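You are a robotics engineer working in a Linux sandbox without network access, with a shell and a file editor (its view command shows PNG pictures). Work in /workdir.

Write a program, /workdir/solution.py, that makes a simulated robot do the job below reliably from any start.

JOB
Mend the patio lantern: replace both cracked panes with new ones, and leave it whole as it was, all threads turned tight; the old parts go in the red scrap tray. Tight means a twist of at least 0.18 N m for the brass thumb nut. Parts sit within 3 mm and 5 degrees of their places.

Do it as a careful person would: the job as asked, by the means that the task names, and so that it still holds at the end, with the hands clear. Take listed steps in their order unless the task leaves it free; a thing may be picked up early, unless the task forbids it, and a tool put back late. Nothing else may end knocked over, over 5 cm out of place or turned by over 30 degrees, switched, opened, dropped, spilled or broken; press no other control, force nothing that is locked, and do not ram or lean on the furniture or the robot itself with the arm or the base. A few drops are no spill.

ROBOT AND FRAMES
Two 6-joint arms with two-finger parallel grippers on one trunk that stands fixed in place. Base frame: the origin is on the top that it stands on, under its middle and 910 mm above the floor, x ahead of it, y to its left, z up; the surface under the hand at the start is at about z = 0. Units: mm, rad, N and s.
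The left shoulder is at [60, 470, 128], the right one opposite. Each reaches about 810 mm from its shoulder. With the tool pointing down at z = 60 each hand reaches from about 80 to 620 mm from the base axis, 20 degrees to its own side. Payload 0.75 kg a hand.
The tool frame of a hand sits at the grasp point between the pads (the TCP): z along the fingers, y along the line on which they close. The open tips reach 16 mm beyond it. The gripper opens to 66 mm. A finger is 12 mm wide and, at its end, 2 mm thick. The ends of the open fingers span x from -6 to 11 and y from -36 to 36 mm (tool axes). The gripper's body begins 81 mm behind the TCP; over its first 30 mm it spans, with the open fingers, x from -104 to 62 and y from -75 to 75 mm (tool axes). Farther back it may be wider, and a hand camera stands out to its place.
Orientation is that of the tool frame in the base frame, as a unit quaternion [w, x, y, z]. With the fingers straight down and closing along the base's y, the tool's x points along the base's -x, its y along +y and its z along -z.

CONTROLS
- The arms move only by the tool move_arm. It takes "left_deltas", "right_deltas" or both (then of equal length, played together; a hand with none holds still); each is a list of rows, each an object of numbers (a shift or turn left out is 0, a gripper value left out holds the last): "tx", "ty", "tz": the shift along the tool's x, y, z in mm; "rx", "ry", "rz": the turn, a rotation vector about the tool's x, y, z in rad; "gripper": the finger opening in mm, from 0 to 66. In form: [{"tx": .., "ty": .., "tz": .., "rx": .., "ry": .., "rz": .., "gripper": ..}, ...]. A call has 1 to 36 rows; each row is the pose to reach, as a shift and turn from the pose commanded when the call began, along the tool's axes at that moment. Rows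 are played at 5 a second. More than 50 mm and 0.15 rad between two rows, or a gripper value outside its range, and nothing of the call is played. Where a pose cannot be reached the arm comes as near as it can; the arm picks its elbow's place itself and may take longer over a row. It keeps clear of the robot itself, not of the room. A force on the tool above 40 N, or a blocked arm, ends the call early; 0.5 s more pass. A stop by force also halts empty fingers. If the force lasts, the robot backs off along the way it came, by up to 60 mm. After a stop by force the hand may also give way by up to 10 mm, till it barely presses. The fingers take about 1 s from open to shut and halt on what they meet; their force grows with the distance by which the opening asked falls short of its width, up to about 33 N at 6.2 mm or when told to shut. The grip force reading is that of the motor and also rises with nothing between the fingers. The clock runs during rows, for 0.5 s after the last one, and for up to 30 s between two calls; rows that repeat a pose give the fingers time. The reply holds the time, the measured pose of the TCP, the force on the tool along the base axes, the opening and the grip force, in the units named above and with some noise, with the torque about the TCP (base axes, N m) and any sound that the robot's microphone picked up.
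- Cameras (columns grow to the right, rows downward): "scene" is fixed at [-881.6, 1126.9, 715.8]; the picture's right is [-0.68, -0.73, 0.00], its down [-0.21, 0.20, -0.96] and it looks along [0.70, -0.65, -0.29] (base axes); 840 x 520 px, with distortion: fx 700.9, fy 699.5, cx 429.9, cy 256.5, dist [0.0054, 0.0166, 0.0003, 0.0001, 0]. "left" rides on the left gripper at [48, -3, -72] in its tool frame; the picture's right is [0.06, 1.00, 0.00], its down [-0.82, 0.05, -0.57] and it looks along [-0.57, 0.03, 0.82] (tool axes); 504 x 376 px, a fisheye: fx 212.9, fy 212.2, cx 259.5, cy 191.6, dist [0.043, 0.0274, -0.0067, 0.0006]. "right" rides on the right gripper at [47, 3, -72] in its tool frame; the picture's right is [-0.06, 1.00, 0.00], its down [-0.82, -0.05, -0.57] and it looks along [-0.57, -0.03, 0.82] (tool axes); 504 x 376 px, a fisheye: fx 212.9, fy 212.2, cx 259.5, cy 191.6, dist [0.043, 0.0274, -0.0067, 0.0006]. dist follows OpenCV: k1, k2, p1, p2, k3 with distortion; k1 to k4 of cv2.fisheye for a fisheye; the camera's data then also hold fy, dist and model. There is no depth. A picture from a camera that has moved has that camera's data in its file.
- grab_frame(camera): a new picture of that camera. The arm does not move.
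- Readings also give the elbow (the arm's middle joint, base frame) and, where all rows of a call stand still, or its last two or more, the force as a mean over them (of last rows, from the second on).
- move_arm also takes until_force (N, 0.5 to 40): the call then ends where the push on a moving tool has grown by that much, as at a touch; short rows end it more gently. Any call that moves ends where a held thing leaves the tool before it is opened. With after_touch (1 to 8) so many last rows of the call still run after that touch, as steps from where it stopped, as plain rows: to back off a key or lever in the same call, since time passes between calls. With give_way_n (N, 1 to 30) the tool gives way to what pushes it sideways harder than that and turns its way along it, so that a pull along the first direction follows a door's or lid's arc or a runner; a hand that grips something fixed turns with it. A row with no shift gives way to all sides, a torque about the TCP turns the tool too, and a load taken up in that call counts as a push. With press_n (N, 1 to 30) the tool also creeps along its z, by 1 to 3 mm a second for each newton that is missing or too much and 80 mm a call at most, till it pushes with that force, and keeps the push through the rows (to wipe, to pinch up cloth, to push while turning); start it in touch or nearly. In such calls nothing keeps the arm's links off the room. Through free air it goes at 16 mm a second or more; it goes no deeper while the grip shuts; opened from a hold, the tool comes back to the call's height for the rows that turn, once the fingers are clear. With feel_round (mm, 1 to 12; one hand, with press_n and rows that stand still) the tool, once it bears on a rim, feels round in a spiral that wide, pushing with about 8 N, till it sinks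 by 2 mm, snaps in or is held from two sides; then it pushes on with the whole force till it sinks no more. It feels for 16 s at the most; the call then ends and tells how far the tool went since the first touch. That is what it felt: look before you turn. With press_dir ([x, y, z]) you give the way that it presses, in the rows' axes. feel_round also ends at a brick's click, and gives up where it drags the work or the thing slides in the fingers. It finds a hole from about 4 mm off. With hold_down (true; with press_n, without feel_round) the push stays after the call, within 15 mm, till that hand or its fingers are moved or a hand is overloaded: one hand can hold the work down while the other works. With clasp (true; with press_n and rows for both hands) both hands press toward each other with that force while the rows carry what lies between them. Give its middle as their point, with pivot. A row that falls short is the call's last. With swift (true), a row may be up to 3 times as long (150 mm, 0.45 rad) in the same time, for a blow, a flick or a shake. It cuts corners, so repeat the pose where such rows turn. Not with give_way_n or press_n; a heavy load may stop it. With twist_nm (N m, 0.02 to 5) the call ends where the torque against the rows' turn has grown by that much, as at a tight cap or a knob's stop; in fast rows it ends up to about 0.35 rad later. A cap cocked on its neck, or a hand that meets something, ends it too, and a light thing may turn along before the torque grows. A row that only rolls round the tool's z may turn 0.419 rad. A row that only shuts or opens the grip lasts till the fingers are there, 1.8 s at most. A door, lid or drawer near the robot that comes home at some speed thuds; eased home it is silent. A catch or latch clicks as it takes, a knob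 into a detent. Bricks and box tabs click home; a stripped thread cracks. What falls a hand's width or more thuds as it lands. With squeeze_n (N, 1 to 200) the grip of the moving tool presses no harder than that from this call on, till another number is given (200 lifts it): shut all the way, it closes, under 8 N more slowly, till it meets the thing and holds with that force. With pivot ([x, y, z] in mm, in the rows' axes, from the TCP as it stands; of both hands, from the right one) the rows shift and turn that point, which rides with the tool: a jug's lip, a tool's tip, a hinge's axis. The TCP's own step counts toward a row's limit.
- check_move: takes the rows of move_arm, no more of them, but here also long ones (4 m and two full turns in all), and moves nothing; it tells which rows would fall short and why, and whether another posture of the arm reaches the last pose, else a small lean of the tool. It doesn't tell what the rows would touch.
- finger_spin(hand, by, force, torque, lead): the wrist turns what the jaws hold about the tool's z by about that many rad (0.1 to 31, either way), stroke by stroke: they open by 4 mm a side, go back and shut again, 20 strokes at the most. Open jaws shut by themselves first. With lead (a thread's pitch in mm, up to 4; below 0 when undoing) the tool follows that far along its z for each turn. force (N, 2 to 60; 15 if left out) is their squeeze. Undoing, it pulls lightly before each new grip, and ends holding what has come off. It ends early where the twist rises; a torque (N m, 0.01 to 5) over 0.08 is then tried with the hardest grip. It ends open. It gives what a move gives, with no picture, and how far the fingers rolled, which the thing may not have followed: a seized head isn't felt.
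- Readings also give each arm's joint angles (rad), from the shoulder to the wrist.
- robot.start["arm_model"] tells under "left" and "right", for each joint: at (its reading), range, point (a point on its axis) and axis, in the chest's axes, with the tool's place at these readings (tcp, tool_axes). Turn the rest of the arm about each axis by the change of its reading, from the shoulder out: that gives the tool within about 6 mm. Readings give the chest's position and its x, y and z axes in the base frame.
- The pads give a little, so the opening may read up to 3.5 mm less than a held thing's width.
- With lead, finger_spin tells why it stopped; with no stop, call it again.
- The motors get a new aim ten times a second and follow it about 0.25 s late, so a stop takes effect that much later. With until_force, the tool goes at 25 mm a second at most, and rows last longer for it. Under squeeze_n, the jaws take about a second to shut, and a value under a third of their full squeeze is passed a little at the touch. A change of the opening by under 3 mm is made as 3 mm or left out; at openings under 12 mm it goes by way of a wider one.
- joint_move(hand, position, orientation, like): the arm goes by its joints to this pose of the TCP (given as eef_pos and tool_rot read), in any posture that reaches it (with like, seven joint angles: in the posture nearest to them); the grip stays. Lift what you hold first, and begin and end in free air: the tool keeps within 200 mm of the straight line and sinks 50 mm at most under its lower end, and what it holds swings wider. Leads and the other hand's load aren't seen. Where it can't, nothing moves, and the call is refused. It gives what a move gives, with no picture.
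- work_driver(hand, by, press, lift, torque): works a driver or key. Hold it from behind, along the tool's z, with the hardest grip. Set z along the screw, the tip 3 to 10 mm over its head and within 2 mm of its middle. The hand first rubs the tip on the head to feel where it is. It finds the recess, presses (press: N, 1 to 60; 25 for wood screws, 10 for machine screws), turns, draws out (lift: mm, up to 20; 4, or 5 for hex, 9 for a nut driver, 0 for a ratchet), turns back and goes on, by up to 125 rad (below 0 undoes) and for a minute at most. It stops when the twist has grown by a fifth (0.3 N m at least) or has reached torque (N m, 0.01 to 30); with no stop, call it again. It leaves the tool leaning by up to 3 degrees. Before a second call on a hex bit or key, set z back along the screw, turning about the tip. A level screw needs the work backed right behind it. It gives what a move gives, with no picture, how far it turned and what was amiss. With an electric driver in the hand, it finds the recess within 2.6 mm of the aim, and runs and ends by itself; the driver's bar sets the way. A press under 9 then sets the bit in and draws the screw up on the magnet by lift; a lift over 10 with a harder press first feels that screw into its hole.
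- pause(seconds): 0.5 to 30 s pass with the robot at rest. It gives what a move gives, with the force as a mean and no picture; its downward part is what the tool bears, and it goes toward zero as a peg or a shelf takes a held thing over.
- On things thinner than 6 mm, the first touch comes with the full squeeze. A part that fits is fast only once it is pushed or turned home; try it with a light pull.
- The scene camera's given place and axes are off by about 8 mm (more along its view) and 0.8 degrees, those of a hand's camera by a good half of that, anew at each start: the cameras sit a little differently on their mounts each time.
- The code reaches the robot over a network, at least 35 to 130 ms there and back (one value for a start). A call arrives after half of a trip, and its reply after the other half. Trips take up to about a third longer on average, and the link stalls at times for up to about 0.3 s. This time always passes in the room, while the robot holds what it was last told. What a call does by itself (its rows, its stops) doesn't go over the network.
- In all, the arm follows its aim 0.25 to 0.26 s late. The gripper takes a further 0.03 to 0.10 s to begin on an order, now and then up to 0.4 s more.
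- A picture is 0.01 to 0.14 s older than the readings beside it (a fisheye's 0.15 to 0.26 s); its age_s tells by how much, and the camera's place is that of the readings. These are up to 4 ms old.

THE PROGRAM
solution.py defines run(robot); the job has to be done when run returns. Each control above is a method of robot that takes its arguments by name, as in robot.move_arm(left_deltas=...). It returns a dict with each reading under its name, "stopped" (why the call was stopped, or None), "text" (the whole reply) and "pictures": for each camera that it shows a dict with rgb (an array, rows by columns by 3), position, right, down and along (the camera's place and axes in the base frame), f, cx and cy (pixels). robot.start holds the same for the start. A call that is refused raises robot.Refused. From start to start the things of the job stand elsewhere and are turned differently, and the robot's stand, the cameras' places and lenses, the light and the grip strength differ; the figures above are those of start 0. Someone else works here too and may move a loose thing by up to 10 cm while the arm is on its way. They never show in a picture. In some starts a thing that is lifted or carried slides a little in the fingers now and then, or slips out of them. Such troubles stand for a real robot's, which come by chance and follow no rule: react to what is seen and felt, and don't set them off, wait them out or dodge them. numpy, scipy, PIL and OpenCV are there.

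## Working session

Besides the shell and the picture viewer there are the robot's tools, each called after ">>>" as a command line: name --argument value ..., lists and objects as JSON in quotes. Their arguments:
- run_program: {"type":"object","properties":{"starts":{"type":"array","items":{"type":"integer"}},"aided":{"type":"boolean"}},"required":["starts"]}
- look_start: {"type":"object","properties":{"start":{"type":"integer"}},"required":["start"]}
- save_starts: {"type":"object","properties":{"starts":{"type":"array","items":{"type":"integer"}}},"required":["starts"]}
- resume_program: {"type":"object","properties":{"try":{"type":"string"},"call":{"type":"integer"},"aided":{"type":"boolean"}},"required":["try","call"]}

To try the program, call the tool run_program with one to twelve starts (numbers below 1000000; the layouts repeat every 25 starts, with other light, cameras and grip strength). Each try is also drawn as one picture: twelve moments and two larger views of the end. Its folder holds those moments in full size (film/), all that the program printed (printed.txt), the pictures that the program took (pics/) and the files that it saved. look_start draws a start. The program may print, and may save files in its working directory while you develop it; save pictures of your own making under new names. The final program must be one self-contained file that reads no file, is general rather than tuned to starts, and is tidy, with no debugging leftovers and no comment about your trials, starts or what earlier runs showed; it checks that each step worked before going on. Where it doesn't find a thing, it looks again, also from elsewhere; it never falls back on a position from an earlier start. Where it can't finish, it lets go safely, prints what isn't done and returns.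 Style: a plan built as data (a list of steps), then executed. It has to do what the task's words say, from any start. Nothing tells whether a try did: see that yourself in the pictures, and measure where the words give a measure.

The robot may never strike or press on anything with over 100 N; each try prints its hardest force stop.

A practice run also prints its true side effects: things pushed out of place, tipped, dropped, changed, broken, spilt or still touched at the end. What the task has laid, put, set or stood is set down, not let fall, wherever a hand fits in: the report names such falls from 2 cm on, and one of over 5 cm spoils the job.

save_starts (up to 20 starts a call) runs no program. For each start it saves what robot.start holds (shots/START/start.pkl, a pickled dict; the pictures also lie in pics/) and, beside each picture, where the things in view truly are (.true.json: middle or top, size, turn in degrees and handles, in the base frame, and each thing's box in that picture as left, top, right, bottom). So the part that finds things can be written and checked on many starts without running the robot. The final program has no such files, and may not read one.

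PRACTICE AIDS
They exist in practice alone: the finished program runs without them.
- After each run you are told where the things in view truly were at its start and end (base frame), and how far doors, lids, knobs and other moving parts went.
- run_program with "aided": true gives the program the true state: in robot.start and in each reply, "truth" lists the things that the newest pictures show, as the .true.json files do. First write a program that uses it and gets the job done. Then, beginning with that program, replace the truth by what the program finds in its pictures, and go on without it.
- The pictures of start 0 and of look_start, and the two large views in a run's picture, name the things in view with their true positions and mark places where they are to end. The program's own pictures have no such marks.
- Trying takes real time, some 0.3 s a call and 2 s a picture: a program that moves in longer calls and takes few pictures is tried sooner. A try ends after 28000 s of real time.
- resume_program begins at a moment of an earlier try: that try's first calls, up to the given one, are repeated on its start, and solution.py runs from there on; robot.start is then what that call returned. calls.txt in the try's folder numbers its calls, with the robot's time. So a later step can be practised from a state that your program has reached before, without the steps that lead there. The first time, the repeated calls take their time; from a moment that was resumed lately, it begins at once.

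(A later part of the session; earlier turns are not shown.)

```bash
cd /workdir && cat src/e_world.py src/f_finding.py
```

```text
# --------------------------------------------------------------------- world

FINGER_BALLS = np.array([(3, 1, 9, 5), (1, 4, -6, 9), (0, 8, -26, 16), (0, 14, -50, 24)], float)
HAND_BALLS = np.array([(x, y, -96, 15) for x in np.linspace(-89, 47, 5) for y in np.linspace(-60, 60, 5)]
                      + [(50, 0, -80, 24), (0, 0, -150, 50), (0, 0, -200, 45)])
FIXTURES = [(shift(-30, 0, 0), (45, 45, 0, 300)), (shift(10, 480, 0), (125, 115, 0, 90)),
            (shift(10, -480, 0), (125, 115, 0, 90))]
TABLE = (np.eye(4), (2000, 2000, -50, 0))
UNSEEN = (np.eye(4), (2000, 2000, 0, 235))
UNDER_EAVES = (74, 74, 0, 153)
WORK_AREA = np.array([(-20, -830), (600, 830)])
LEDGES = {157.0: "lantern", 34.0: "block", TRAY_FLOOR: "tray"}

Load = namedtuple("Load", "name pose balls hang")
Sighting = namedtuple("Sighting", "view name stay fit focus")


def as_load(name, T):
    """A thing in the hand, at pose T in the tool frame."""
    points = carry(T, [(x * half_x, y * half_y, z) for half_x, half_y, bottom, top in KINDS[name].hull
                       for x, y, z in product((-1, -0.5, 0, 0.5, 1), (-1, 0, 1), (bottom, (bottom + top) / 2, top))])
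    return Load(name, T, np.c_[points, np.full(len(points), 2.0)], points[:, 2].max())


def box_gap(points, T, hull):
    """Signed distance of points from a box (half widths, bottom, top) at pose T."""
    half_x, half_y, bottom, top = hull
    out = np.abs(carry(inv(T), points) - (0, 0, (bottom + top) / 2)) - (half_x, half_y, (top - bottom) / 2)
    return np.linalg.norm(np.maximum(out, 0), axis=-1) + np.minimum(out.max(axis=-1), 0)


def arm_balls(arm, q, opening):
    """Balls (x, y, z, radius) that cover forearm, hand and load."""
    frames = links(arm.side, q + arm.offsets)
    finger = FINGER_BALLS + (0, opening / 2, 0, 0)
    local = np.vstack([finger, finger * (1, -1, 1, 1), HAND_BALLS] + ([arm.load.balls] if arm.load else []))
    forearm = np.linspace(frames[2][:3, 3], frames[4][:3, 3], 5)
    return np.vstack([np.c_[carry(frames[-1], local[:, :3]), local[:, 3]], np.c_[forearm, np.full(5, 40.0)]])


class World:
    """The two arms and what is known about the things on the table."""

    def __init__(self, robot):
        self.robot = robot
        self.arms = [Arm(robot, side) for side in SIDE]
        self.poses = {}
        self.mounted = dict.fromkeys(SEATS, 0.0)
        self.stocked = {0, 1}
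        self.cracked, self.empty, self.fallen = set(), set(), set()
        self.sightings = []
        self.worker = self.home = None
        self.surveyed = False

    def other(self, arm):
        return self.arms[arm is self.arms[0]]

    def seat(self, name):
        """A mounted part's pose in the lantern: a nut that isn't run down stands higher."""
        return shift(z=self.mounted.get(name, 0.0)) @ SEATS[name]

    def placed(self):
        """The poses of all things that aren't in a hand, the mounted parts included."""
        if "lantern" not in self.poses:
            return self.poses
        return {**self.poses, **{part: self.poses["lantern"] @ self.seat(part) for part in self.mounted}}

    def solids(self, name):
        solids = KINDS[name].solids(np.zeros(3))
        if name == "lantern":
            if "roof" in self.mounted:
                solids = [solids[0], Box("blue", (-60, -60, 28), (60, 60, 153), traced=False)]
            else:
                corners = [carry(W, [(-43, -1.5, 0), (43, 1.5, PANE_HEIGHT)])
                           for k, W in enumerate(WINDOWS) if k not in self.empty]
                solids += [Box("glass", ends.min(axis=0), ends.max(axis=0), traced=False) for ends in corners]
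            for part in self.mounted:
                if part != "frame" or "roof" not in self.mounted:
                    solids += KINDS[part].solids(self.seat(part)[:3, 3])
        if name == "block":
            solids += [Box("glass", SLOTS[k][:3, 3] + (-PANE_HALF, -4, 26), SLOTS[k][:3, 3] + (PANE_HALF, 4, 113),
                           traced=False) for k in self.stocked]
        return solids

    def others(self, view, *names):
        """The bodies that may hide a thing in a view."""
        bodies = [(name, inv(view.pose) @ T) for name, T in self.poses.items()]
        if view.load:
            bodies.append((view.load.name, inv(view.arm.mount) @ view.load.pose))
        return [(T, self.solids(name)) for name, T in bodies if name not in names]

    def obstacles(self, skip=()):
        """Boxes to keep clear of, the table first. Nothing is known of the far side beyond the loose parts."""
        far = max([520.0] + [T[0, 3] for name, T in self.poses.items() if name in PARTS]) + 25
        boxes = [TABLE, *FIXTURES, (shift(far + 200), (200, 900, 0, 280))]
        if not {"lantern", "block", "tray"} <= set(self.poses):
            boxes.append(UNSEEN)
        elif "roof" in self.mounted and "lantern" not in skip:
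            boxes.append((self.poses["lantern"], UNDER_EAVES))
        return boxes + [(T, hull) for name, T in self.placed().items() if name not in skip for hull in KINDS[name].hull]

    def tray_rims(self):
        return [(self.poses["tray"] @ shift(*(way * middle)), (*half, 0, 30)) for way in (1, -1)
                for middle, half in ((118.5 * X, (1.5, 85)), (83.5 * Y, (120, 1.5)))]

    def studs(self):
        return [(self.poses["lantern"] @ shift(way * STUD, way * STUD), (3, 3, 0, STUD_TIP)) for way in (1, -1)]

    def level(self, point):
        """The height of the surface on which a nut would rest at this place."""
        return next((top for top, name in LEDGES.items()
                     if np.all(np.abs(carry(inv(self.poses[name]), point)[:2]) < KINDS[name].hull[0][:2])), 0.0)

    def gaps(self, arm, postures, opening=None, obstacles=None):
        """How much room the arm has in each posture."""
        balls = np.array([arm_balls(arm, q, arm.opening if opening is None else opening) for q in postures])
        centres = balls[..., :3]
        gaps = [box_gap(centres, T, hull) for T, hull in obstacles or self.obstacles()]
        other = self.other(arm)
        theirs = arm_balls(other, other.joints, other.opening)
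        gaps.append((np.linalg.norm(centres[:, :, None] - theirs[:, :3], axis=-1) - theirs[:, 3]).min(axis=-1))
        return (np.min(gaps, axis=0) - balls[..., 3]).min(axis=1)

    def handiest(self, arm, options, opening, obstacles, costs=None, room=4.0, inertia=0.1):
        """Of several series of tool poses, the index of the most convenient one that the arm can go through."""
        ranked = []
        for index, poses in enumerate(options):
            postures = [arm.solve(T, 0.008) for T in poses]
            if all(q is not None for q in postures) and np.ptp(postures, axis=0).max() < 2.5:
                way, wrist = np.linalg.norm(postures[0] - arm.joints), np.abs(postures[0][3:] - (0, 1.5, 0)).max()
                waist = max(max(SIDE[arm.side] * q[0] for q in postures) - 1.26, 0)
                cost = inertia * way + 0.3 * wrist + 20 * waist + (costs[index] if costs else 0)
                ranked.append((cost, index, postures))
        return next((index for _, index, postures in sorted(ranked)
                     if self.gaps(arm, postures, opening, obstacles).min() > room), None)

    def routes(self, arm, T):
        """Ways to a tool pose as series of postures, the low and short ones first."""
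        def column(foot, rise):
            poses = (arm.raised(foot, height) for height in np.linspace(0, rise, int(rise / 110) + 2)[1:])
            return [arm.need(P) for P in poses if P is not None]

        last, level = arm.need(T), np.clip(abs(T[2, 3] - arm.tool[2, 3]), 20, 260)
        ends = [(column(arm.tool, rise), column(T, rise)[::-1]) for rise in sorted((level, 45, 100, 170, 230))]
        hubs = [np.array([q[0], -0.15, 1.25, 0.0, 2.04, q[5]]) for q in (arm.joints, last)]
        ways = [[]] + [way for up, over in ends for way in (up, over, up + over)]
        ways.sort(key=lambda way: max(forward(arm.side, q)[2, 3] for q in [arm.joints, *way, last]) // 20)
        return [way + [last] for way in ways + [up + hubs + over for up, over in ends]]

    def travel(self, arm, T, gripper=None):
        """Take the hand to a pose by the first route that keeps clear of everything."""
        opening, room = max(arm.opening, gripper or 0), PARTS[arm.load.name].room if arm.load else 25
        best = None
        for route in self.routes(arm, T):
            stops = [arm.joints, *route]
            postures = np.vstack([np.linspace(a, b, 14) for a, b in zip(stops, stops[1:])])
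            gaps = self.gaps(arm, postures, opening)
            points = np.array([forward(arm.side, q)[:3, 3] for q in postures])
            near_ends = [gaps[end] + 0.25 * np.linalg.norm(points - points[end], axis=1) for end in (0, -1)]
            spare = (gaps - np.minimum(np.min(near_ends, axis=0), room)).min()
            if best is None or spare > best[0] + 3:
                best = spare, route
            if best[0] > -4:
                break
        if best[0] < -20:
            raise Trouble(f"the {arm.side} arm has no free way to {np.round(T[:3, 3])}")
        arm.swing(best[1], gripper)

    def rest(self, arm):
        """Draw an arm back to its own side."""
        if abs(arm.tool[1, 3]) < 400 or arm.tool[2, 3] < 300:
            self.travel(arm, pose(shoulder(arm.side) + (250, 0, 210)) @ DOWN)

# ------------------------------------------------------------ finding things

SURE, UNSURE, FALLEN = (12, 12, 2.5, 0.012, 0.012, 0.06), (25, 25, 20, 0.08, 0.08, 0.1), (25, 25, 20, 0.2, 0.2, 0.2)
AIM = unit([-0.17, 0, 1])


def good(found, count=40):
    return found.quality > 0.6 and found.count >= count


def patches(view, name, level, last, reach):
    """Patches of a thing's colour and size, if it stands at this level, within reach of its last pose."""
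    kind = KINDS[name]
    return [at for at, width in blobs(view, kind.colour, level + kind.height)
            if 0.3 < width / kind.width < 2.2 and np.all((WORK_AREA[0] < at[:2]) & (at[:2] < WORK_AREA[1]))
            and (last is None or np.linalg.norm(at[:2] - last[:2, 3]) < reach)]


def recognise(world, view, name, focus, reach=160):
    """Fit a thing in a view: at its last place, else at any patch of its colour within reach of that."""
    kind, last, solids, others = KINDS[name], world.poses.get(name), world.solids(name), world.others(view, name)
    doubt = FALLEN if name in world.fallen else SURE if world.surveyed else UNSURE
    if last is not None:
        found = fit(view, inv(view.pose) @ last, solids, doubt, focus, others)
        if good(found) and found.quality > 0.72:
            return found
    seeds = [flat(*at[:2], level, 0 if last is None else yaw_of(last))
             for level in ({0, last[2, 3]} if name in world.fallen else {0})
             for at in patches(view, name, level, last, reach)]
    guesses = search(view, seeds[:6] + ([] if last is None else [last]), solids, kind.period, min(0.6 * kind.width, 63))
    if last is not None:
        period = np.pi / 2 if name == "lantern" and world.surveyed else kind.period
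        guesses = [flat(*T[:3, 3], yaw_of(last) + wrap(yaw_of(T) - yaw_of(last), period)) for T in guesses]
    fits = [fit(view, inv(view.pose) @ T, solids, doubt, focus, others, (16, 10, 6, 3, 2)) for T in guesses[:6]]
    return max(filter(good, fits), key=lambda found: found.quality, default=None)


def match_nut(view, at, last):
    """How well the yellow patch at a point can be covered by a nut, and the nut's pose then.

    How it lies shows only in a full view from near by; in doubt it is taken to lie as at its last pose."""
    def shape(T):
        return cast([(camera @ T, solids)], rays)[1] == "brass"

    camera, eye, solids = inv(view.pose), view.pose[:3, 3], nut_solids(np.zeros(3))
    distance = np.linalg.norm(at - eye)
    steps = np.linspace(-20, 20, 40) * view.focal[0] / distance
    pixels = view.project(carry(camera, at)) + np.array(list(product(steps, steps)))
    seen, rays = likeness("nut", view.colours(pixels)), view.rays(pixels)
    down = rays @ view.pose[:3, :3].T
    ground = eye + down * (at[2] - eye[2]) / np.minimum(down[:, 2:], -0.05)
    middle = np.average(ground, axis=0, weights=seen + 1e-6)
    place, known, matches = pose(middle - Z * NUT.height), max(NUT_LIES, key=lambda lie: lie[:3, 2] @ last[:3, 2]), []
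    for lie in NUT_LIES:
        T = shift(*(middle - np.average(ground, axis=0, weights=shape(place @ lie) + 1e-6))[:2]) @ place @ lie
        covered = shape(T)
        overlap = 1 - np.abs(covered - seen).sum() / (covered + seen + 1e-6).sum()
        matches.append((overlap + 0.01 * np.isclose(lie[2, 2], known[2, 2]), T))
    score, T = max(matches, key=lambda match: match[0])
    return score, T if distance < 230 and view.inside(pixels).all() else place @ known


def find_nut(world, view, name, reach):
    """The pose of a loose nut, which may lie on the table, in the tray, on the block or on the roof."""
    eye, last = view.pose[:3, 3], world.poses[name]
    twins = [carry(T, Z * WHEEL) for other, T in world.placed().items() if other != name and KINDS[other] is NUT]
    spots = [at for level in (0.0, *LEDGES) if level < eye[2] - 60 for at in patches(view, name, level, last, reach)
             if world.level(at) == level
             and all(np.linalg.norm(np.cross(twin - eye, unit(at - eye))) > 16 for twin in twins)]
    spots.sort(key=lambda at: np.linalg.norm(at - last[:3, 3]))
    score, T = max((match_nut(view, at, last) for at in spots[:6]), key=lambda match: match[0], default=(0, None))
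    return T if score > 0.8 else None


def find(world, view, name, focus, reach):
    """The pose of a thing as a view shows it, or None."""
    if KINDS[name] is NUT:
        return find_nut(world, view, name, reach)
    found = recognise(world, view, name, focus, reach)
    if found is None or name in world.fallen:
        return found and view.pose @ found.pose
    T = levelled(view.pose @ found.pose, focus)
    T[2, 3] = world.poses[name][2, 3] if name in PARTS else T[2, 3]
    return T


def viewpoints(world, arm, target, distances, elevations, room):
    """Postures from which the hand's camera sees a target between its fingers."""
    postures = []
    aside = np.cross(Y, AIM)
    for distance, elevation in product(distances, np.array(elevations) * DEG):
        for azimuth in np.arange(0, 360, 30 if elevation < 1.5 else 360) * DEG:
            toward = about(Z, azimuth) @ about(Y, np.pi / 2 + elevation)
            for roll in np.arange(0, 360, 45) * DEG:
                R = (toward @ about(Z, roll))[:3, :3] @ np.array([aside, Y, AIM])
                q = arm.solve(pose(target - distance * R @ AIM - R @ arm.mount[:3, 3], R), 0.02)
                if q is not None and abs(q[3]) < 1.3:
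                    postures.append(q)
    if not postures:
        return []
    return [q for q, gap in zip(postures, world.gaps(arm, postures, 66)) if gap > room]


def look_from(world, arm, q, gripper=66):
    world.travel(arm, forward(arm.side, q + arm.offsets), None if arm.load else gripper)
    return arm.look()


def overviews(world, arm, target):
    """Views of a target from above, beginning with the handiest one and then from well apart."""
    postures = viewpoints(world, arm, target, (280, 350), (90, 70, 50), 35)
    used = []
    while postures and len(used) < 4:
        def cost(q):
            spacing = min((np.linalg.norm(q - p) for p in used), default=0)
            return 3 * tilt_of(forward(arm.side, q) @ DOWN) + 0.2 * np.linalg.norm(q - arm.joints) - min(spacing, 2)
        used.append(postures.pop(int(np.argmin([cost(q) for q in postures]))))
        yield look_from(world, arm, used[-1])


def table_views(world, centre):
    """Views of the whole table, from a point outward."""
    targets = [np.array([x, y, 0.0]) for x, y in product((170, 450), range(-625, 626, 250))]
    for target in sorted(targets, key=lambda target: np.linalg.norm(target - centre)):
        arm = min(world.arms, key=lambda arm: np.linalg.norm(target - shoulder(arm.side)))
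        world.rest(world.other(arm))
        yield from islice(overviews(world, arm, target), 2)


def locate(world, arm, name, focus=(0, 0, 0), here=True):
    """Look at a thing and renew its pose; returns how far its focus was from where it was thought to be."""
    last = world.poses[name]

    def views():
        if here:
            yield arm.look()
        yield from overviews(world, arm, last[:3, 3] + Z * KINDS[name].height)
        if name in PARTS:
            yield from table_views(world, last[:3, 3])

    for attempt, view in enumerate(views()):
        T = find(world, view, name, focus, 160 * 1.8 ** max(attempt - 1, 0))
        if T is not None:
            world.poses[name] = T
            return apart(T, last, focus)
    raise Trouble(f"the {name} is not to be seen")


# --------------------------------------------------------------- calibration

STATIONS = [(205, 190, 0, 66), (310, 200, 0, 40), (230, 320, 0, 22), (320, 150, 90, 66), (320, 420, 0, 66),
            (250, 150, -90, 66), (150, 260, 90, 66)]
MIDDLE = {"lantern": Z * 150, "block": Z * 34, "tray": Z * 30}
JOINT_DOUBT = 0.04
POSE_NOISE = np.array([0.9, 0.9, 0.9, 0.004, 0.004, 0.004])


def sightings_of(world, name, arm=None):
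    """The sightings of a thing at its present place."""
    found = [s for s in world.sightings if s.name == name]
    return [s for s in found if s.stay == found[-1].stay and arm in (None, s.view.arm)]


def calibrate(world):
    """Fit the joint offsets of both arms, and the places of the things, to all sightings; returns the misfits."""
    stays = {(s.name, s.stay): flat(*carry(s.view.pose @ s.fit.pose, s.focus)[:2], 0, yaw_of(s.view.pose @ s.fit.pose))
             for s in world.sightings}
    noise = np.diag(POSE_NOISE ** 2)
    weights = [np.linalg.cholesky(np.linalg.inv(s.fit.covariance + noise)).T for s in world.sightings]

    def unpack(x):
        places = {stay: T @ flat(*d[:2], 0, d[2]) for (stay, T), d in zip(stays.items(), x[12:].reshape(-1, 3))}
        return dict(zip(world.arms, x[:12].reshape(2, 6))), places

    def misfit(x):
        offsets, places = unpack(x)
        errors = []
        for s, weight in zip(world.sightings, weights):
            camera = forward(s.view.arm.side, s.view.joints + offsets[s.view.arm]) @ s.view.arm.mount
            focus = pose(s.focus)
            errors.append(weight @ twist(inv(camera @ s.fit.pose @ focus) @ places[s.name, s.stay] @ focus))
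        return np.concatenate(errors)

    x = np.zeros(12 + 3 * len(stays))
    spread = np.r_[np.full(12, JOINT_DOUBT), np.tile([100, 100, 0.5], len(stays))]
    for scale in (30, 3):
        x, _ = robust_solve(misfit, x, spread, scale, 1.0, 3)
    offsets, places = unpack(x)
    for arm in world.arms:
        arm.offsets = offsets[arm]
    for s in world.sightings:
        s.view.pose = forward(s.view.arm.side, s.view.joints + s.view.arm.offsets) @ s.view.arm.mount
        world.poses[s.name] = places[s.name, s.stay]
    return np.linalg.norm(misfit(x).reshape(-1, 6), axis=1)


def note(world, view, name):
    """Add a view of a thing to the calibration. A thing that doesn't agree with earlier views has been moved."""
    view.pose = forward(view.arm.side, view.joints + view.arm.offsets) @ view.arm.mount
    found = recognise(world, view, name, MIDDLE[name], 260)
    if found:
        stay = max((s.stay for s in world.sightings if s.name == name), default=0)
        world.sightings.append(Sighting(view, name, stay, found, MIDDLE[name]))
        if calibrate(world).max() > 12:
            world.sightings[-1] = world.sightings[-1]._replace(stay=stay + 1)
            if calibrate(world).max() > 12:
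                world.sightings.pop()
                calibrate(world)
                return False
    return bool(found)


def most_telling(world, arm, postures):
    """The posture whose view of the lantern tells most about the arm's joint offsets."""
    target = carry(world.poses["lantern"], MIDDLE["lantern"])

    def information(q):
        J = np.vstack([screws(arm.side, q, target), np.eye(6)[[0, 1, 5]]]) / POSE_NOISE
        distance = np.linalg.norm(forward(arm.side, q)[:3, 3] - target)
        return J @ J.T / (1 + (distance / 150) ** 2)

    known = np.diag(np.r_[np.full(6, JOINT_DOUBT), 100, 100, 1] ** -2.0)
    known = known + sum(information(s.view.joints) for s in sightings_of(world, "lantern", arm))
    return int(np.argmax([np.linalg.slogdet(known + information(q))[1] - 0.15 * abs(q[5] - arm.joints[5])
                          for q in postures]))


def first_looks(world):
    """Look over the table with both hands until the lantern, the block and the tray have been seen."""
    views = {arm: [] for arm in world.arms}
    for count, (x, y, yaw, opening) in enumerate(STATIONS):
        for arm in sorted(world.arms, key=lambda arm: abs(arm.tool[1, 3])):
            world.travel(arm, flat(x, -y * SIDE[arm.side], 325, yaw * DEG * SIDE[arm.side]) @ DOWN, opening)
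            views[arm].append(arm.look())
        if count >= 2:
            for arm in world.arms:
                arm.mount = fit_mount(arm.side, views[arm])
            for name, arm in product([name for name in MIDDLE if name not in world.poses], world.arms):
                any(note(world, view, name) for view in views[arm][::-1])
            if set(MIDDLE) <= set(world.poses):
                return views
    raise Trouble("not to be seen: " + ", ".join(name for name in MIDDLE if name not in world.poses))


def survey(world):
    """Find the things of the job, and learn how the arms and their cameras truly sit."""
    views = first_looks(world)
    for arm in sorted(world.arms, key=lambda arm: abs(arm.tool[1, 3])):
        world.rest(world.other(arm))
        postures = []
        for count in range(10):
            seen = len(sightings_of(world, "lantern", arm))
            if seen >= 7:
                break
            if count < 3:
                postures = viewpoints(world, arm, carry(world.poses["lantern"], Z * 125), (220, 280, 340),
                                      (90, 70, 55, 40), 40 if seen else 70)
            if postures:
                views[arm].append(look_from(world, arm, postures.pop(most_telling(world, arm, postures))))
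                note(world, views[arm][-1], "lantern")
        for name in ("block", "tray"):
            if world.poses[name][1, 3] * SIDE[arm.side] < 80:
                any(note(world, view, name) for view in overviews(world, arm, carry(world.poses[name], MIDDLE[name])))
        arm.mount = fit_mount(arm.side, views[arm])
    calibrate(world)
    if min(len(sightings_of(world, "lantern", arm)) for arm in world.arms) < 4:
        raise Trouble("the lantern has not been seen well enough")
    world.surveyed = True


# -------------------------------------------------------------------- cracks

def crack_marks(world, view, T):
    """For each window of the lantern at T in a view: how many pixels show it, and how strong its thin lines are."""
    solids = body_solids(np.zeros(3)) + [Box("blue", (-48, -48, 28), (48, 48, POST_TOP))]
    solids += roof_solids(SEATS["roof"][:3, 3]) + frame_solids(SEATS["frame"][:3, 3])
    windows = [(T @ W, [Box(f"pane {k}", (-40, -1.5, 14), (40, 1.5, 100))]) for k, W in enumerate(WINDOWS)]
    pixels = np.stack(np.meshgrid(*map(np.arange, view.size)), axis=-1)
    _, found = cast([(T, solids), *windows, *world.others(view, "lantern")], view.rays(pixels))
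    square = np.ones((5, 5), np.uint8)
    hidden = cv2.morphologyEx((likeness("black", view.rgb) > 0.5).astype(np.uint8), cv2.MORPH_OPEN, square)
    light = cv2.GaussianBlur(view.rgb[..., 0], (0, 0), 0.6)
    lines = cv2.morphologyEx(light, cv2.MORPH_TOPHAT, square) / (cv2.blur(light, (9, 9)) + 1e-3)
    masks = [cv2.erode(((found == f"pane {k}") & (hidden == 0) & view.inside(pixels)).astype(np.uint8), square) > 0
             for k in range(len(WINDOWS))]
    return [(mask.sum(), np.percentile(lines[mask], 97) if mask.any() else 0.0) for mask in masks]


def window_views(world, windows):
    """Further views from outside of the windows that are still in doubt."""
    for attempt, k, arm in product(range(2), range(len(WINDOWS)), world.arms):
        if k in windows():
            W = world.poses["lantern"] @ WINDOWS[k] @ shift(z=PANE_HEIGHT / 2)
            postures = viewpoints(world, arm, W[:3, 3], (180 + 50 * attempt, 280), (50, 38, 26), 35)
            facing = [-unit(carry(inv(W) @ forward(arm.side, q), arm.mount[:3, 3]))[1] for q in postures]
            if max(facing, default=0) > 0.45:
                world.rest(world.other(arm))
                view = look_from(world, arm, postures[int(np.argmax(facing))])
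                found = recognise(world, view, "lantern", MIDDLE["lantern"])
                if found:
                    yield view, found.pose


def find_cracks(world):
    """Tell the two cracked panes from the two sound ones."""
    marks = [(0, 0.0)] * len(WINDOWS)

    def seen(low, high):
        return {k for k, (area, lines) in enumerate(marks) if area > 500 and low < lines <= high}

    def in_doubt():
        return set(range(len(WINDOWS))) - seen(0.28, np.inf) - seen(0, 0.16)

    known = [(s.view, s.fit.pose) for s in sightings_of(world, "lantern")]
    for count, (view, T) in enumerate(chain(known, window_views(world, in_doubt)), 1):
        marks = list(map(max, marks, crack_marks(world, view, T)))
        cracked, sound = seen(0.28, np.inf), seen(0, 0.16)
        if count >= len(known) and max(len(cracked), len(sound)) == 2:
            world.cracked = cracked if len(cracked) == 2 else cracked | in_doubt()
            return
    raise Trouble("the cracked panes can't be told from the sound ones")
```

```bash
cd /workdir && cat src/g_handling.py src/h_walking.py
```

```text
# ------------------------------------------------------------------ handling

SPAN = 593.0
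TOUCH = 5.0
LEAN = 40.5 * DEG
PADS = Z * 5.5


def shortfall(arm, places, height, spare=0.0):
    """How far places (x + iy) lie outside the room in which an arm holds its tool upright at some height."""
    x, y, z = shoulder(arm.side)
    offset = places - complex(x, y)
    reach = np.sqrt(SPAN ** 2 - (height + HAND - z) ** 2)
    beyond = SIDE[arm.side] * (np.angle(offset) - arm.offsets[0]) - JOINT_HIGH[0] + 0.012
    return np.hypot(np.maximum(np.abs(offset) - reach + spare, 0), np.maximum(beyond * np.abs(offset) + spare, 0))


def lean_of(T):
    return tilt_of(T @ DOWN)


def with_roll(arm, T, roll):
    """The same tool pose but for the reading of the last joint."""
    q = backward(arm.side, T)
    return T if q is None else T @ about(Z, roll + arm.offsets[5] - q[5])


def hover(world, arm, name, target, rise, opening=None, focus=(0, 0, 0)):
    """Stay over a thing until a look finds it where it was aimed at; target gives the tool pose from the thing's."""
    for attempt in range(5):
        T = target(world.poses[name])
        if T is None:
            raise Trouble(f"the {arm.side} hand can't get at the {name}")
        grasp, over = inv(world.poses[name]) @ T, arm.above(T, rise)
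        world.travel(arm, over, opening)
        if locate(world, arm, name, focus) < 9 and (attempt or apart(arm.tool, over) < 20):
            if apart(arm.tool, over) > 20:
                world.travel(arm, over, opening)
            return world.poses[name] @ grasp
    raise Trouble(f"the {name} doesn't stay in one place")


def approach(world, arm, name, target, rise, opening, focus=(0, 0, 0)):
    """Bring the open fingers round a thing; returns the tool pose."""
    T = hover(world, arm, name, target, rise, opening, focus)
    over = arm.above(T, 0.7 * rise)
    arm.follow(arm.straight(arm.tool, over, 5) + arm.straight(over, T, 6))
    miss = arm.tool[:3, 3] - T[:3, 3]
    if np.linalg.norm([*miss[:2], max(miss[2], 0)]) > 6 or arm.settle(T, tries=6) > 2.5:
        raise Trouble(f"the fingers don't get round the {name}")
    return T


def seize(arm, name, T):
    """Shut the fingers on a part that stands at T."""
    if abs(arm.grip(0) - PARTS[name].width) > min(4, 0.7 * PARTS[name].width):
        raise Trouble(f"the fingers have missed the {name}")
    grasp = inv(arm.tool) @ T
    arm.load = as_load(name, grasp)


def lift(arm, rise, slow=12):
    """Go up, gently at first."""
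    T = arm.tool
    over = arm.above(T, slow)
    arm.follow(arm.straight(T, over, 3) + arm.straight(over, arm.above(T, rise), 9))


def let_go(arm, rise=45, opening=None):
    """Take the push off a load that has been set down, open the fingers and go up."""
    load, arm.load = arm.load, None
    arm.follow([arm.joints], lead=0, relax=False)
    arm.grip(opening or PARTS[load.name].opening)
    lift(arm, rise, min(rise, 30))


def measure_load(world, view):
    """Renew where a part sits in the hand, in which it may have slid; False if it can't be made out."""
    arm, load, fits = view.arm, view.load, []
    focus = inv(load.pose)[:3, 3] * (1, 1, 0.5)
    for x, z in product((0, 6, -6, 12, -12), (0, 6)):
        fits.append(fit(view, inv(arm.mount) @ shift(x, 0, z) @ load.pose, world.solids(load.name),
                        (3, 3, 3, 0.04, 0.04, 0.04), focus, reaches=(16, 10, 6, 3, 2)))
        if fits[-1].quality > 0.85:
            break
    found = max(fits, key=lambda found: found.quality)
    if good(found, 14):
        arm.load = as_load(load.name, arm.mount @ found.pose)
    return good(found, 14)


def descend(arm, goal, point=(0, 0, 0), stride=1.6, steer=False, touch=TOUCH):
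    """Go down by strides until a point of the tool is at its height in the goal; False if the load bears before.

    With steer, the point is kept right over its goal until it is about to touch."""
    height, last = carry(goal, point)[2], arm.aim
    goal = shift(z=min(carry(last, point)[2] - height, 0)) @ goal
    stops, first, trim = arm.straight(last, goal, stride), arm.need(last), np.zeros(6)
    for count, q in enumerate(stops + [arm.need(shift(z=-1.4 * k) @ goal) for k in range(1, 5)], 1):
        at = carry(arm.tool, point)
        if steer and at[2] > height + 5:
            trim += 0.7 * arm.steering(point, [*(carry(goal, point) - at)[:2], yaw_of(goal @ inv(arm.tool))])
        arm.follow(np.linspace(first, q + trim, 3 + int(stride / 6))[1:], relax=False, start=first)
        first = q + trim
        if arm.bearing > touch:
            return False
        if (steer or count >= len(stops)) and carry(arm.tool, point)[2] < height + 0.8:
            return True
    return False


def touch_down(arm, T, early=14.0, late=10.0):
    """Lower a load onto what lies under it, which it meets at about T."""
    if not descend(arm, shift(z=early) @ T, stride=12):
        raise Trouble(f"the {arm.load.name} meets something too early")
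    if descend(arm, shift(z=-late) @ T) or arm.bearing < TOUCH:
        raise Trouble(f"nothing bears the {arm.load.name}")


def spiral(radius):
    angles = np.sqrt(np.linspace(0, 1, int(2.2 * radius ** 2) + 6)) * 2 * np.pi * radius / 1.5
    radii = radius * angles / angles[-1]
    moves = np.c_[radii * np.cos(angles), radii * np.sin(angles), 0 * angles]
    return np.vstack([moves, np.linspace(moves[-1], (0, 0, 0), 4)[1:]])


def sweep(direction, width):
    return np.outer(np.interp(np.linspace(0, 4, int(6 * width) + 1), range(5), (0, width, 0, -width, 0)), direction)


def sink(arm, goal, point, searches, steer=False):
    """Lower a load by one stage and feel about where it is held up; returns the sideways shift that let it pass."""
    if descend(arm, goal, point, steer=steer):
        return np.eye(4)
    for moves in searches:
        arm.jiggle(point, moves)
        at, wanted = carry(arm.tool, point), carry(goal, point)
        slip = shift(*(at - wanted)[:2]) @ around(wanted, Z, yaw_of(arm.tool @ inv(goal)))
        if arm.bearing < TOUCH and descend(arm, slip @ goal, point):
            return slip
    return None


def bare_places(world, arm, name, obstacles):
    """Places on the table for a part, best first: near the lantern, and with room to take it up again."""
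    radius, seat = np.hypot(*KINDS[name].hull[0][:2]), world.poses["lantern"] @ SEATS.get(name, np.eye(4))
    places = np.array([complex(x, y) for x, y in product(range(120, 541, 10), range(-780, 781, 10))])
    points = np.c_[places.real, places.imag, np.zeros(len(places))]
    gaps = np.array([box_gap(points, T, (*hull[:2], -500, 500)) for T, hull in obstacles])
    room, headroom = gaps.min(axis=0), gaps[[T[2, 3] + hull[3] > 80 for T, hull in obstacles]].min(axis=0)
    from_shoulder = np.abs(places - complex(*shoulder(arm.side)[:2]))
    cost = (0.5 * np.abs(places - complex(*seat[:2, 3])) + 2 * shortfall(world.worker, places, 50, 50)
            + 2 * np.maximum(radius + 35 - room, 0) + 4 * np.maximum(160 - headroom, 0))
    usable = (shortfall(arm, places, 150, 0.6 * radius) == 0) & (from_shoulder > 200 + 0.6 * radius)
    usable &= (room > 0.7 * radius + 15) & (np.abs(places.imag) + radius < WORK_AREA[1, 1])
    return points[usable][np.argsort(cost[usable])]


def setting_down(load):
    """The tool poses that stand a load over the origin and that take it up again.

    A nut that is held askew is laid as near upright as the hand can lean, to be taken anew from the other side."""
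    if KINDS[load.name] is not NUT:
        return [inv(load.pose)] + [PANE_GRASP] * (load.name == "pane")
    tools = (nut_lie(tilt * DEG) @ about(Z, spin * DEG) @ inv(load.pose)
             for tilt, spin in product((0, 10, 45, 55, 90, 100, 180), range(0, 360, 45)))
    T = next((T for T in tools if lean_of(T) < LEAN + 2 * DEG and abs(T[2, 1]) < 0.3), inv(load.pose))
    return [T, T @ around(PADS, Y, -2 * np.arcsin(T[2, 0]))]


def free_place(world, arm):
    """A tool pose that sets the load on the table; a nut leaves the best places to roof and frame."""
    name, obstacles, tools = arm.load.name, world.obstacles()[1:], setting_down(arm.load)
    for large in ("roof", "frame"):
        if KINDS[name] is NUT and large in world.mounted:
            spots = bare_places(world, arm, large, obstacles)
            obstacles += [(pose(spot), (85, 85, 0, 20)) for spot in spots[:1]]
    for spot in bare_places(world, arm, name, obstacles)[::3]:
        options = [[flat(*spot, yaw * DEG) @ T for T in tools] for yaw in range(0, 360, 30)]
        index = world.handiest(arm, options, PARTS[name].opening, obstacles, room=15, inertia=0.6)
        if index is not None:
            return options[index][0]
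    raise Trouble("there is no free place on the table")

# ---------------------------------------------------------- walking the lantern
# The lantern is too heavy to lift. Held by its chimney and tipped onto a corner, it can be swung about that corner.

PIVOTS, FINE_PIVOTS = (np.array([(*68 * corner, angle * DEG) for corner, angle in product(CORNERS, angles) if angle])
                       for angles in (range(-36, 37, 12), range(-36, 37, 6)))
RIM = np.outer(70 + 1j * np.arange(-70, 70, 14), [1, 1j, -1, -1j]).ravel()
CHIMNEY, TIP = 192.0, 3 * DEG
CHIMNEY_GRASPS = [flat(0, 0, CHIMNEY, yaw * DEG) @ DOWN @ about(Y, lean * DEG)
                  for yaw, lean in product(range(0, 360, 15), (0, 10, -10, 18, -18, 24, -24, 30, -30))]


def planar(T):
    return complex(*T[:2, 3]), np.exp(1j * yaw_of(T))


def outside(points, half_x, half_y):
    return np.hypot(np.maximum(np.abs(points.real) - half_x, 0), np.maximum(np.abs(points.imag) - half_y, 0))


def clearance(world, place, heading):
    """The room that the lantern's foot has at these places and headings."""
    rim = place[..., None] + heading[..., None] * RIM
    room = np.full(place.shape, np.inf)
    for T, (half_x, half_y, bottom, _) in world.obstacles(("lantern", *SEATS))[1:]:
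        at, turn = planar(T)
        if bottom == 0 and box_gap(world.poses["lantern"][:3, 3], T, (half_x, half_y, 0, 1)) < 450:
            room = np.minimum(room, outside((rim - at) / turn, half_x, half_y).min(axis=-1))
    return room


def search_walk(world, miss, menus, spare):
    """The fewest pivots (x, y, angle), one from each menu, that bring the miss to zero; None if there are none."""
    place, heading = (np.array([value]) for value in planar(world.poses["lantern"]))
    if miss(place, heading, 0.0)[0] == 0:
        return []
    least_room = min(5 + spare, clearance(world, place, heading)[0] - 2)
    routes, cost = np.zeros((1, 0, 3)), np.zeros(1)
    for menu in menus:
        corners, turns = menu[:, :2] @ [[1], [1j]], np.exp(1j * np.outer(menu[:, 2], [0, 1 / 3, 2 / 3, 1]))
        places = place[:, None, None] + heading[:, None, None] * corners * (1 - turns)
        headings = heading[:, None, None] * turns
        room = clearance(world, places[..., 1:], headings[..., 1:]).min(axis=-1)
        lean = np.min([shortfall(arm, places, CHIMNEY).max(axis=-1) for arm in world.arms], axis=0)
        costs = cost[:, None] + lean / 60 + 0.5 * np.abs(menu[:, 2]) + np.maximum(30 - room, 0) / 20
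        parent, choice = np.nonzero((room > least_room) & (lean < 89 - spare))
        place, heading, cost = places[parent, choice, -1], headings[parent, choice, -1], costs[parent, choice]
        routes, misses = np.concatenate([routes[parent], menu[choice, None]], axis=1), miss(place, heading, spare)
        if np.any(misses == 0):
            return list(routes[np.argmin(np.where(misses == 0, cost + miss(place, heading, 16.0) / 5, np.inf))])
        if len(cost) > 500:
            order = np.argsort(misses + 10 * cost)
            cells = np.round(np.c_[place.real / 10, place.imag / 10, np.angle(heading) / 0.2][order])
            keep = order[np.sort(np.unique(cells, axis=0, return_index=True)[1])[:500]]
            place, heading, cost, routes = place[keep], heading[keep], cost[keep], routes[keep]
    return None


def plan_walk(world, miss, rest=()):
    """A route close to the rest of an earlier one, else a new one."""
    close = [np.array([(x, y, np.clip(angle + change * DEG, -0.72, 0.72)) for change in range(-6, 7, 3)])
             for x, y, angle in rest]
    routes = (search_walk(world, miss, *way) for way in ((close, 3), ([PIVOTS] * 8, 9), ([FINE_PIVOTS] * 8, 4)))
    return next((route for route in routes if route is not None), None)


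def pivot(world, corner, angle):
    """Tip the lantern onto a corner, swing it about that corner and let it down again."""
    def stance(L, tip, turn):
        return L @ around(corner, Z, turn) @ around(corner, unit(np.cross(Z, corner)), TIP * tip)

    def grasp_for(arm, L):
        stances = [L, stance(L, 1, 0), stance(L, 1, angle / 2), stance(L, 1, angle), stance(L, 0, angle)]
        index = world.handiest(arm, [[S @ G for S in stances] for G in CHIMNEY_GRASPS], 60,
                               world.obstacles(("lantern", "roof")), [4 * lean_of(G) for G in CHIMNEY_GRASPS])
        return None if index is None else L @ CHIMNEY_GRASPS[index]

    ends = np.array([planar(stance(world.poses["lantern"], 0, turn))[0] for turn in (0, angle)])
    arm = min(world.arms,
              key=lambda arm: shortfall(arm, ends, CHIMNEY).max() + 0.02 * apart(arm.tool, world.poses["lantern"]))
    world.rest(world.other(arm))
    approach(world, arm, "lantern", lambda L: grasp_for(arm, L), 60, 60, Z * CHIMNEY)
    L = world.poses["lantern"]
    world.home = L if world.home is None else world.home
    if abs(arm.grip(0) - PARTS["roof"].width) > 4:
        raise Trouble("the fingers have missed the chimney")
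    grasp, extra = inv(L) @ arm.tool, np.zeros(3)
    count = int(abs(angle) / (8 * DEG)) + 1
    stages = [(np.linspace(0.1, 1, 8), np.zeros(8)), (np.ones(1), np.zeros(1))]
    stages += [(np.ones(5), angle * (i + np.linspace(0.2, 1, 5)) / count) for i in range(count)]
    stages += [(np.linspace(0.9, 0, 8), np.full(8, angle))]
    for tips, turns in stages:
        stances = [stance(L, tip, turn) for tip, turn in zip(tips, turns)]
        push = [tip * (11 * S[:3, :3] @ unit(corner) + 3 * Z + extra) for tip, S in zip(tips, stances)]
        arm.follow([arm.need(S @ grasp) for S in stances], push=push, relax=tips[-1] == 0)
        error = (stances[-1] @ grasp - arm.tool)[:3, 3] * (1, 1, 0)
        extra = extra + 0.4 * error
        if np.linalg.norm(error) > 22:
            arm.follow([arm.joints], lead=0)
            break
    world.poses["lantern"] = levelled(arm.tool @ inv(grasp), Z * CHIMNEY)
    arm.grip(60)
    lift(arm, 62, 30)
    locate(world, arm, "lantern", Z * CHIMNEY)


def walk(world, miss):
    """Pivot the lantern until miss(place, heading, spare) is zero, adjusting the route after each look."""
    route = []
    for _ in range(16):
        route = plan_walk(world, miss, route[1:])
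        if route is None:
            raise Trouble("there is no way to walk the lantern")
        if not route:
            return
        pivot(world, route[0] * (1, 1, 0), route[0][2])
    raise Trouble("the lantern doesn't get to its place")


def out_of_place(world, arm, balls):
    """A measure of how far the lantern is from where an arm can work on it and it is clear of these balls."""
    spots = [(0j, 230)] + [(planar(SEATS[nut])[0], 212) for nut in SEATS if KINDS[nut] is NUT]
    spots += [(planar(WINDOWS[k])[0], 256) for k in world.cracked]
    balls = balls[balls[:, 2] - balls[:, 3] < STUD_TIP + 10]

    def miss(place, heading, spare):
        room = outside((balls[:, :2] @ (1, 1j) - place[:, None]) / heading[:, None], 57, 57) - balls[:, 3]
        return np.max([shortfall(arm, place + heading * spot, height, spare) for spot, height in spots]
                      + [9 + spare - room.min(axis=1)], axis=0)
    return miss


def choose_worker(world):
    """The arm for which the lantern has to be walked least, if possible one that reaches the new panes itself."""
    for pairs in ([(arm, arm) for arm in world.arms], [(arm, world.other(arm)) for arm in world.arms]):
        choices = []
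        for (worker, fetcher), skip in product(pairs, (tuple(SEATS), ("lantern", *SEATS))):
            picks = [block_grasp(world, fetcher, world.poses["block"], k, skip) for k in world.stocked]
            if all(T is not None for T in picks):
                miss = out_of_place(world, worker, np.vstack([arm_balls(fetcher, fetcher.need(T), 24) for T in picks]))
                route = plan_walk(world, miss)
                if route is not None:
                    choices.append((len(route) + max(map(lean_of, picks)) / (10 * DEG), worker, miss))
        if choices:
            return min(choices, key=lambda choice: choice[0])[1:]
    raise Trouble("the lantern and the new panes are out of reach")


def walk_within_reach(world):
    """Bring the lantern to where one arm reaches all of it from above."""
    for arm in world.arms:
        world.rest(arm)
    world.worker, miss = choose_worker(world)
    walk(world, miss)
    world.rest(world.other(world.worker))


def walk_home(world):
    if world.home is not None:
        at, turn = planar(world.home)
        walk(world, lambda place, heading, spare: np.maximum(np.abs(place - at) - 22 + spare, 0)
             + 100 * np.maximum(np.abs(np.angle(heading / turn)) - (13 - spare / 2) * DEG, 0))
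```

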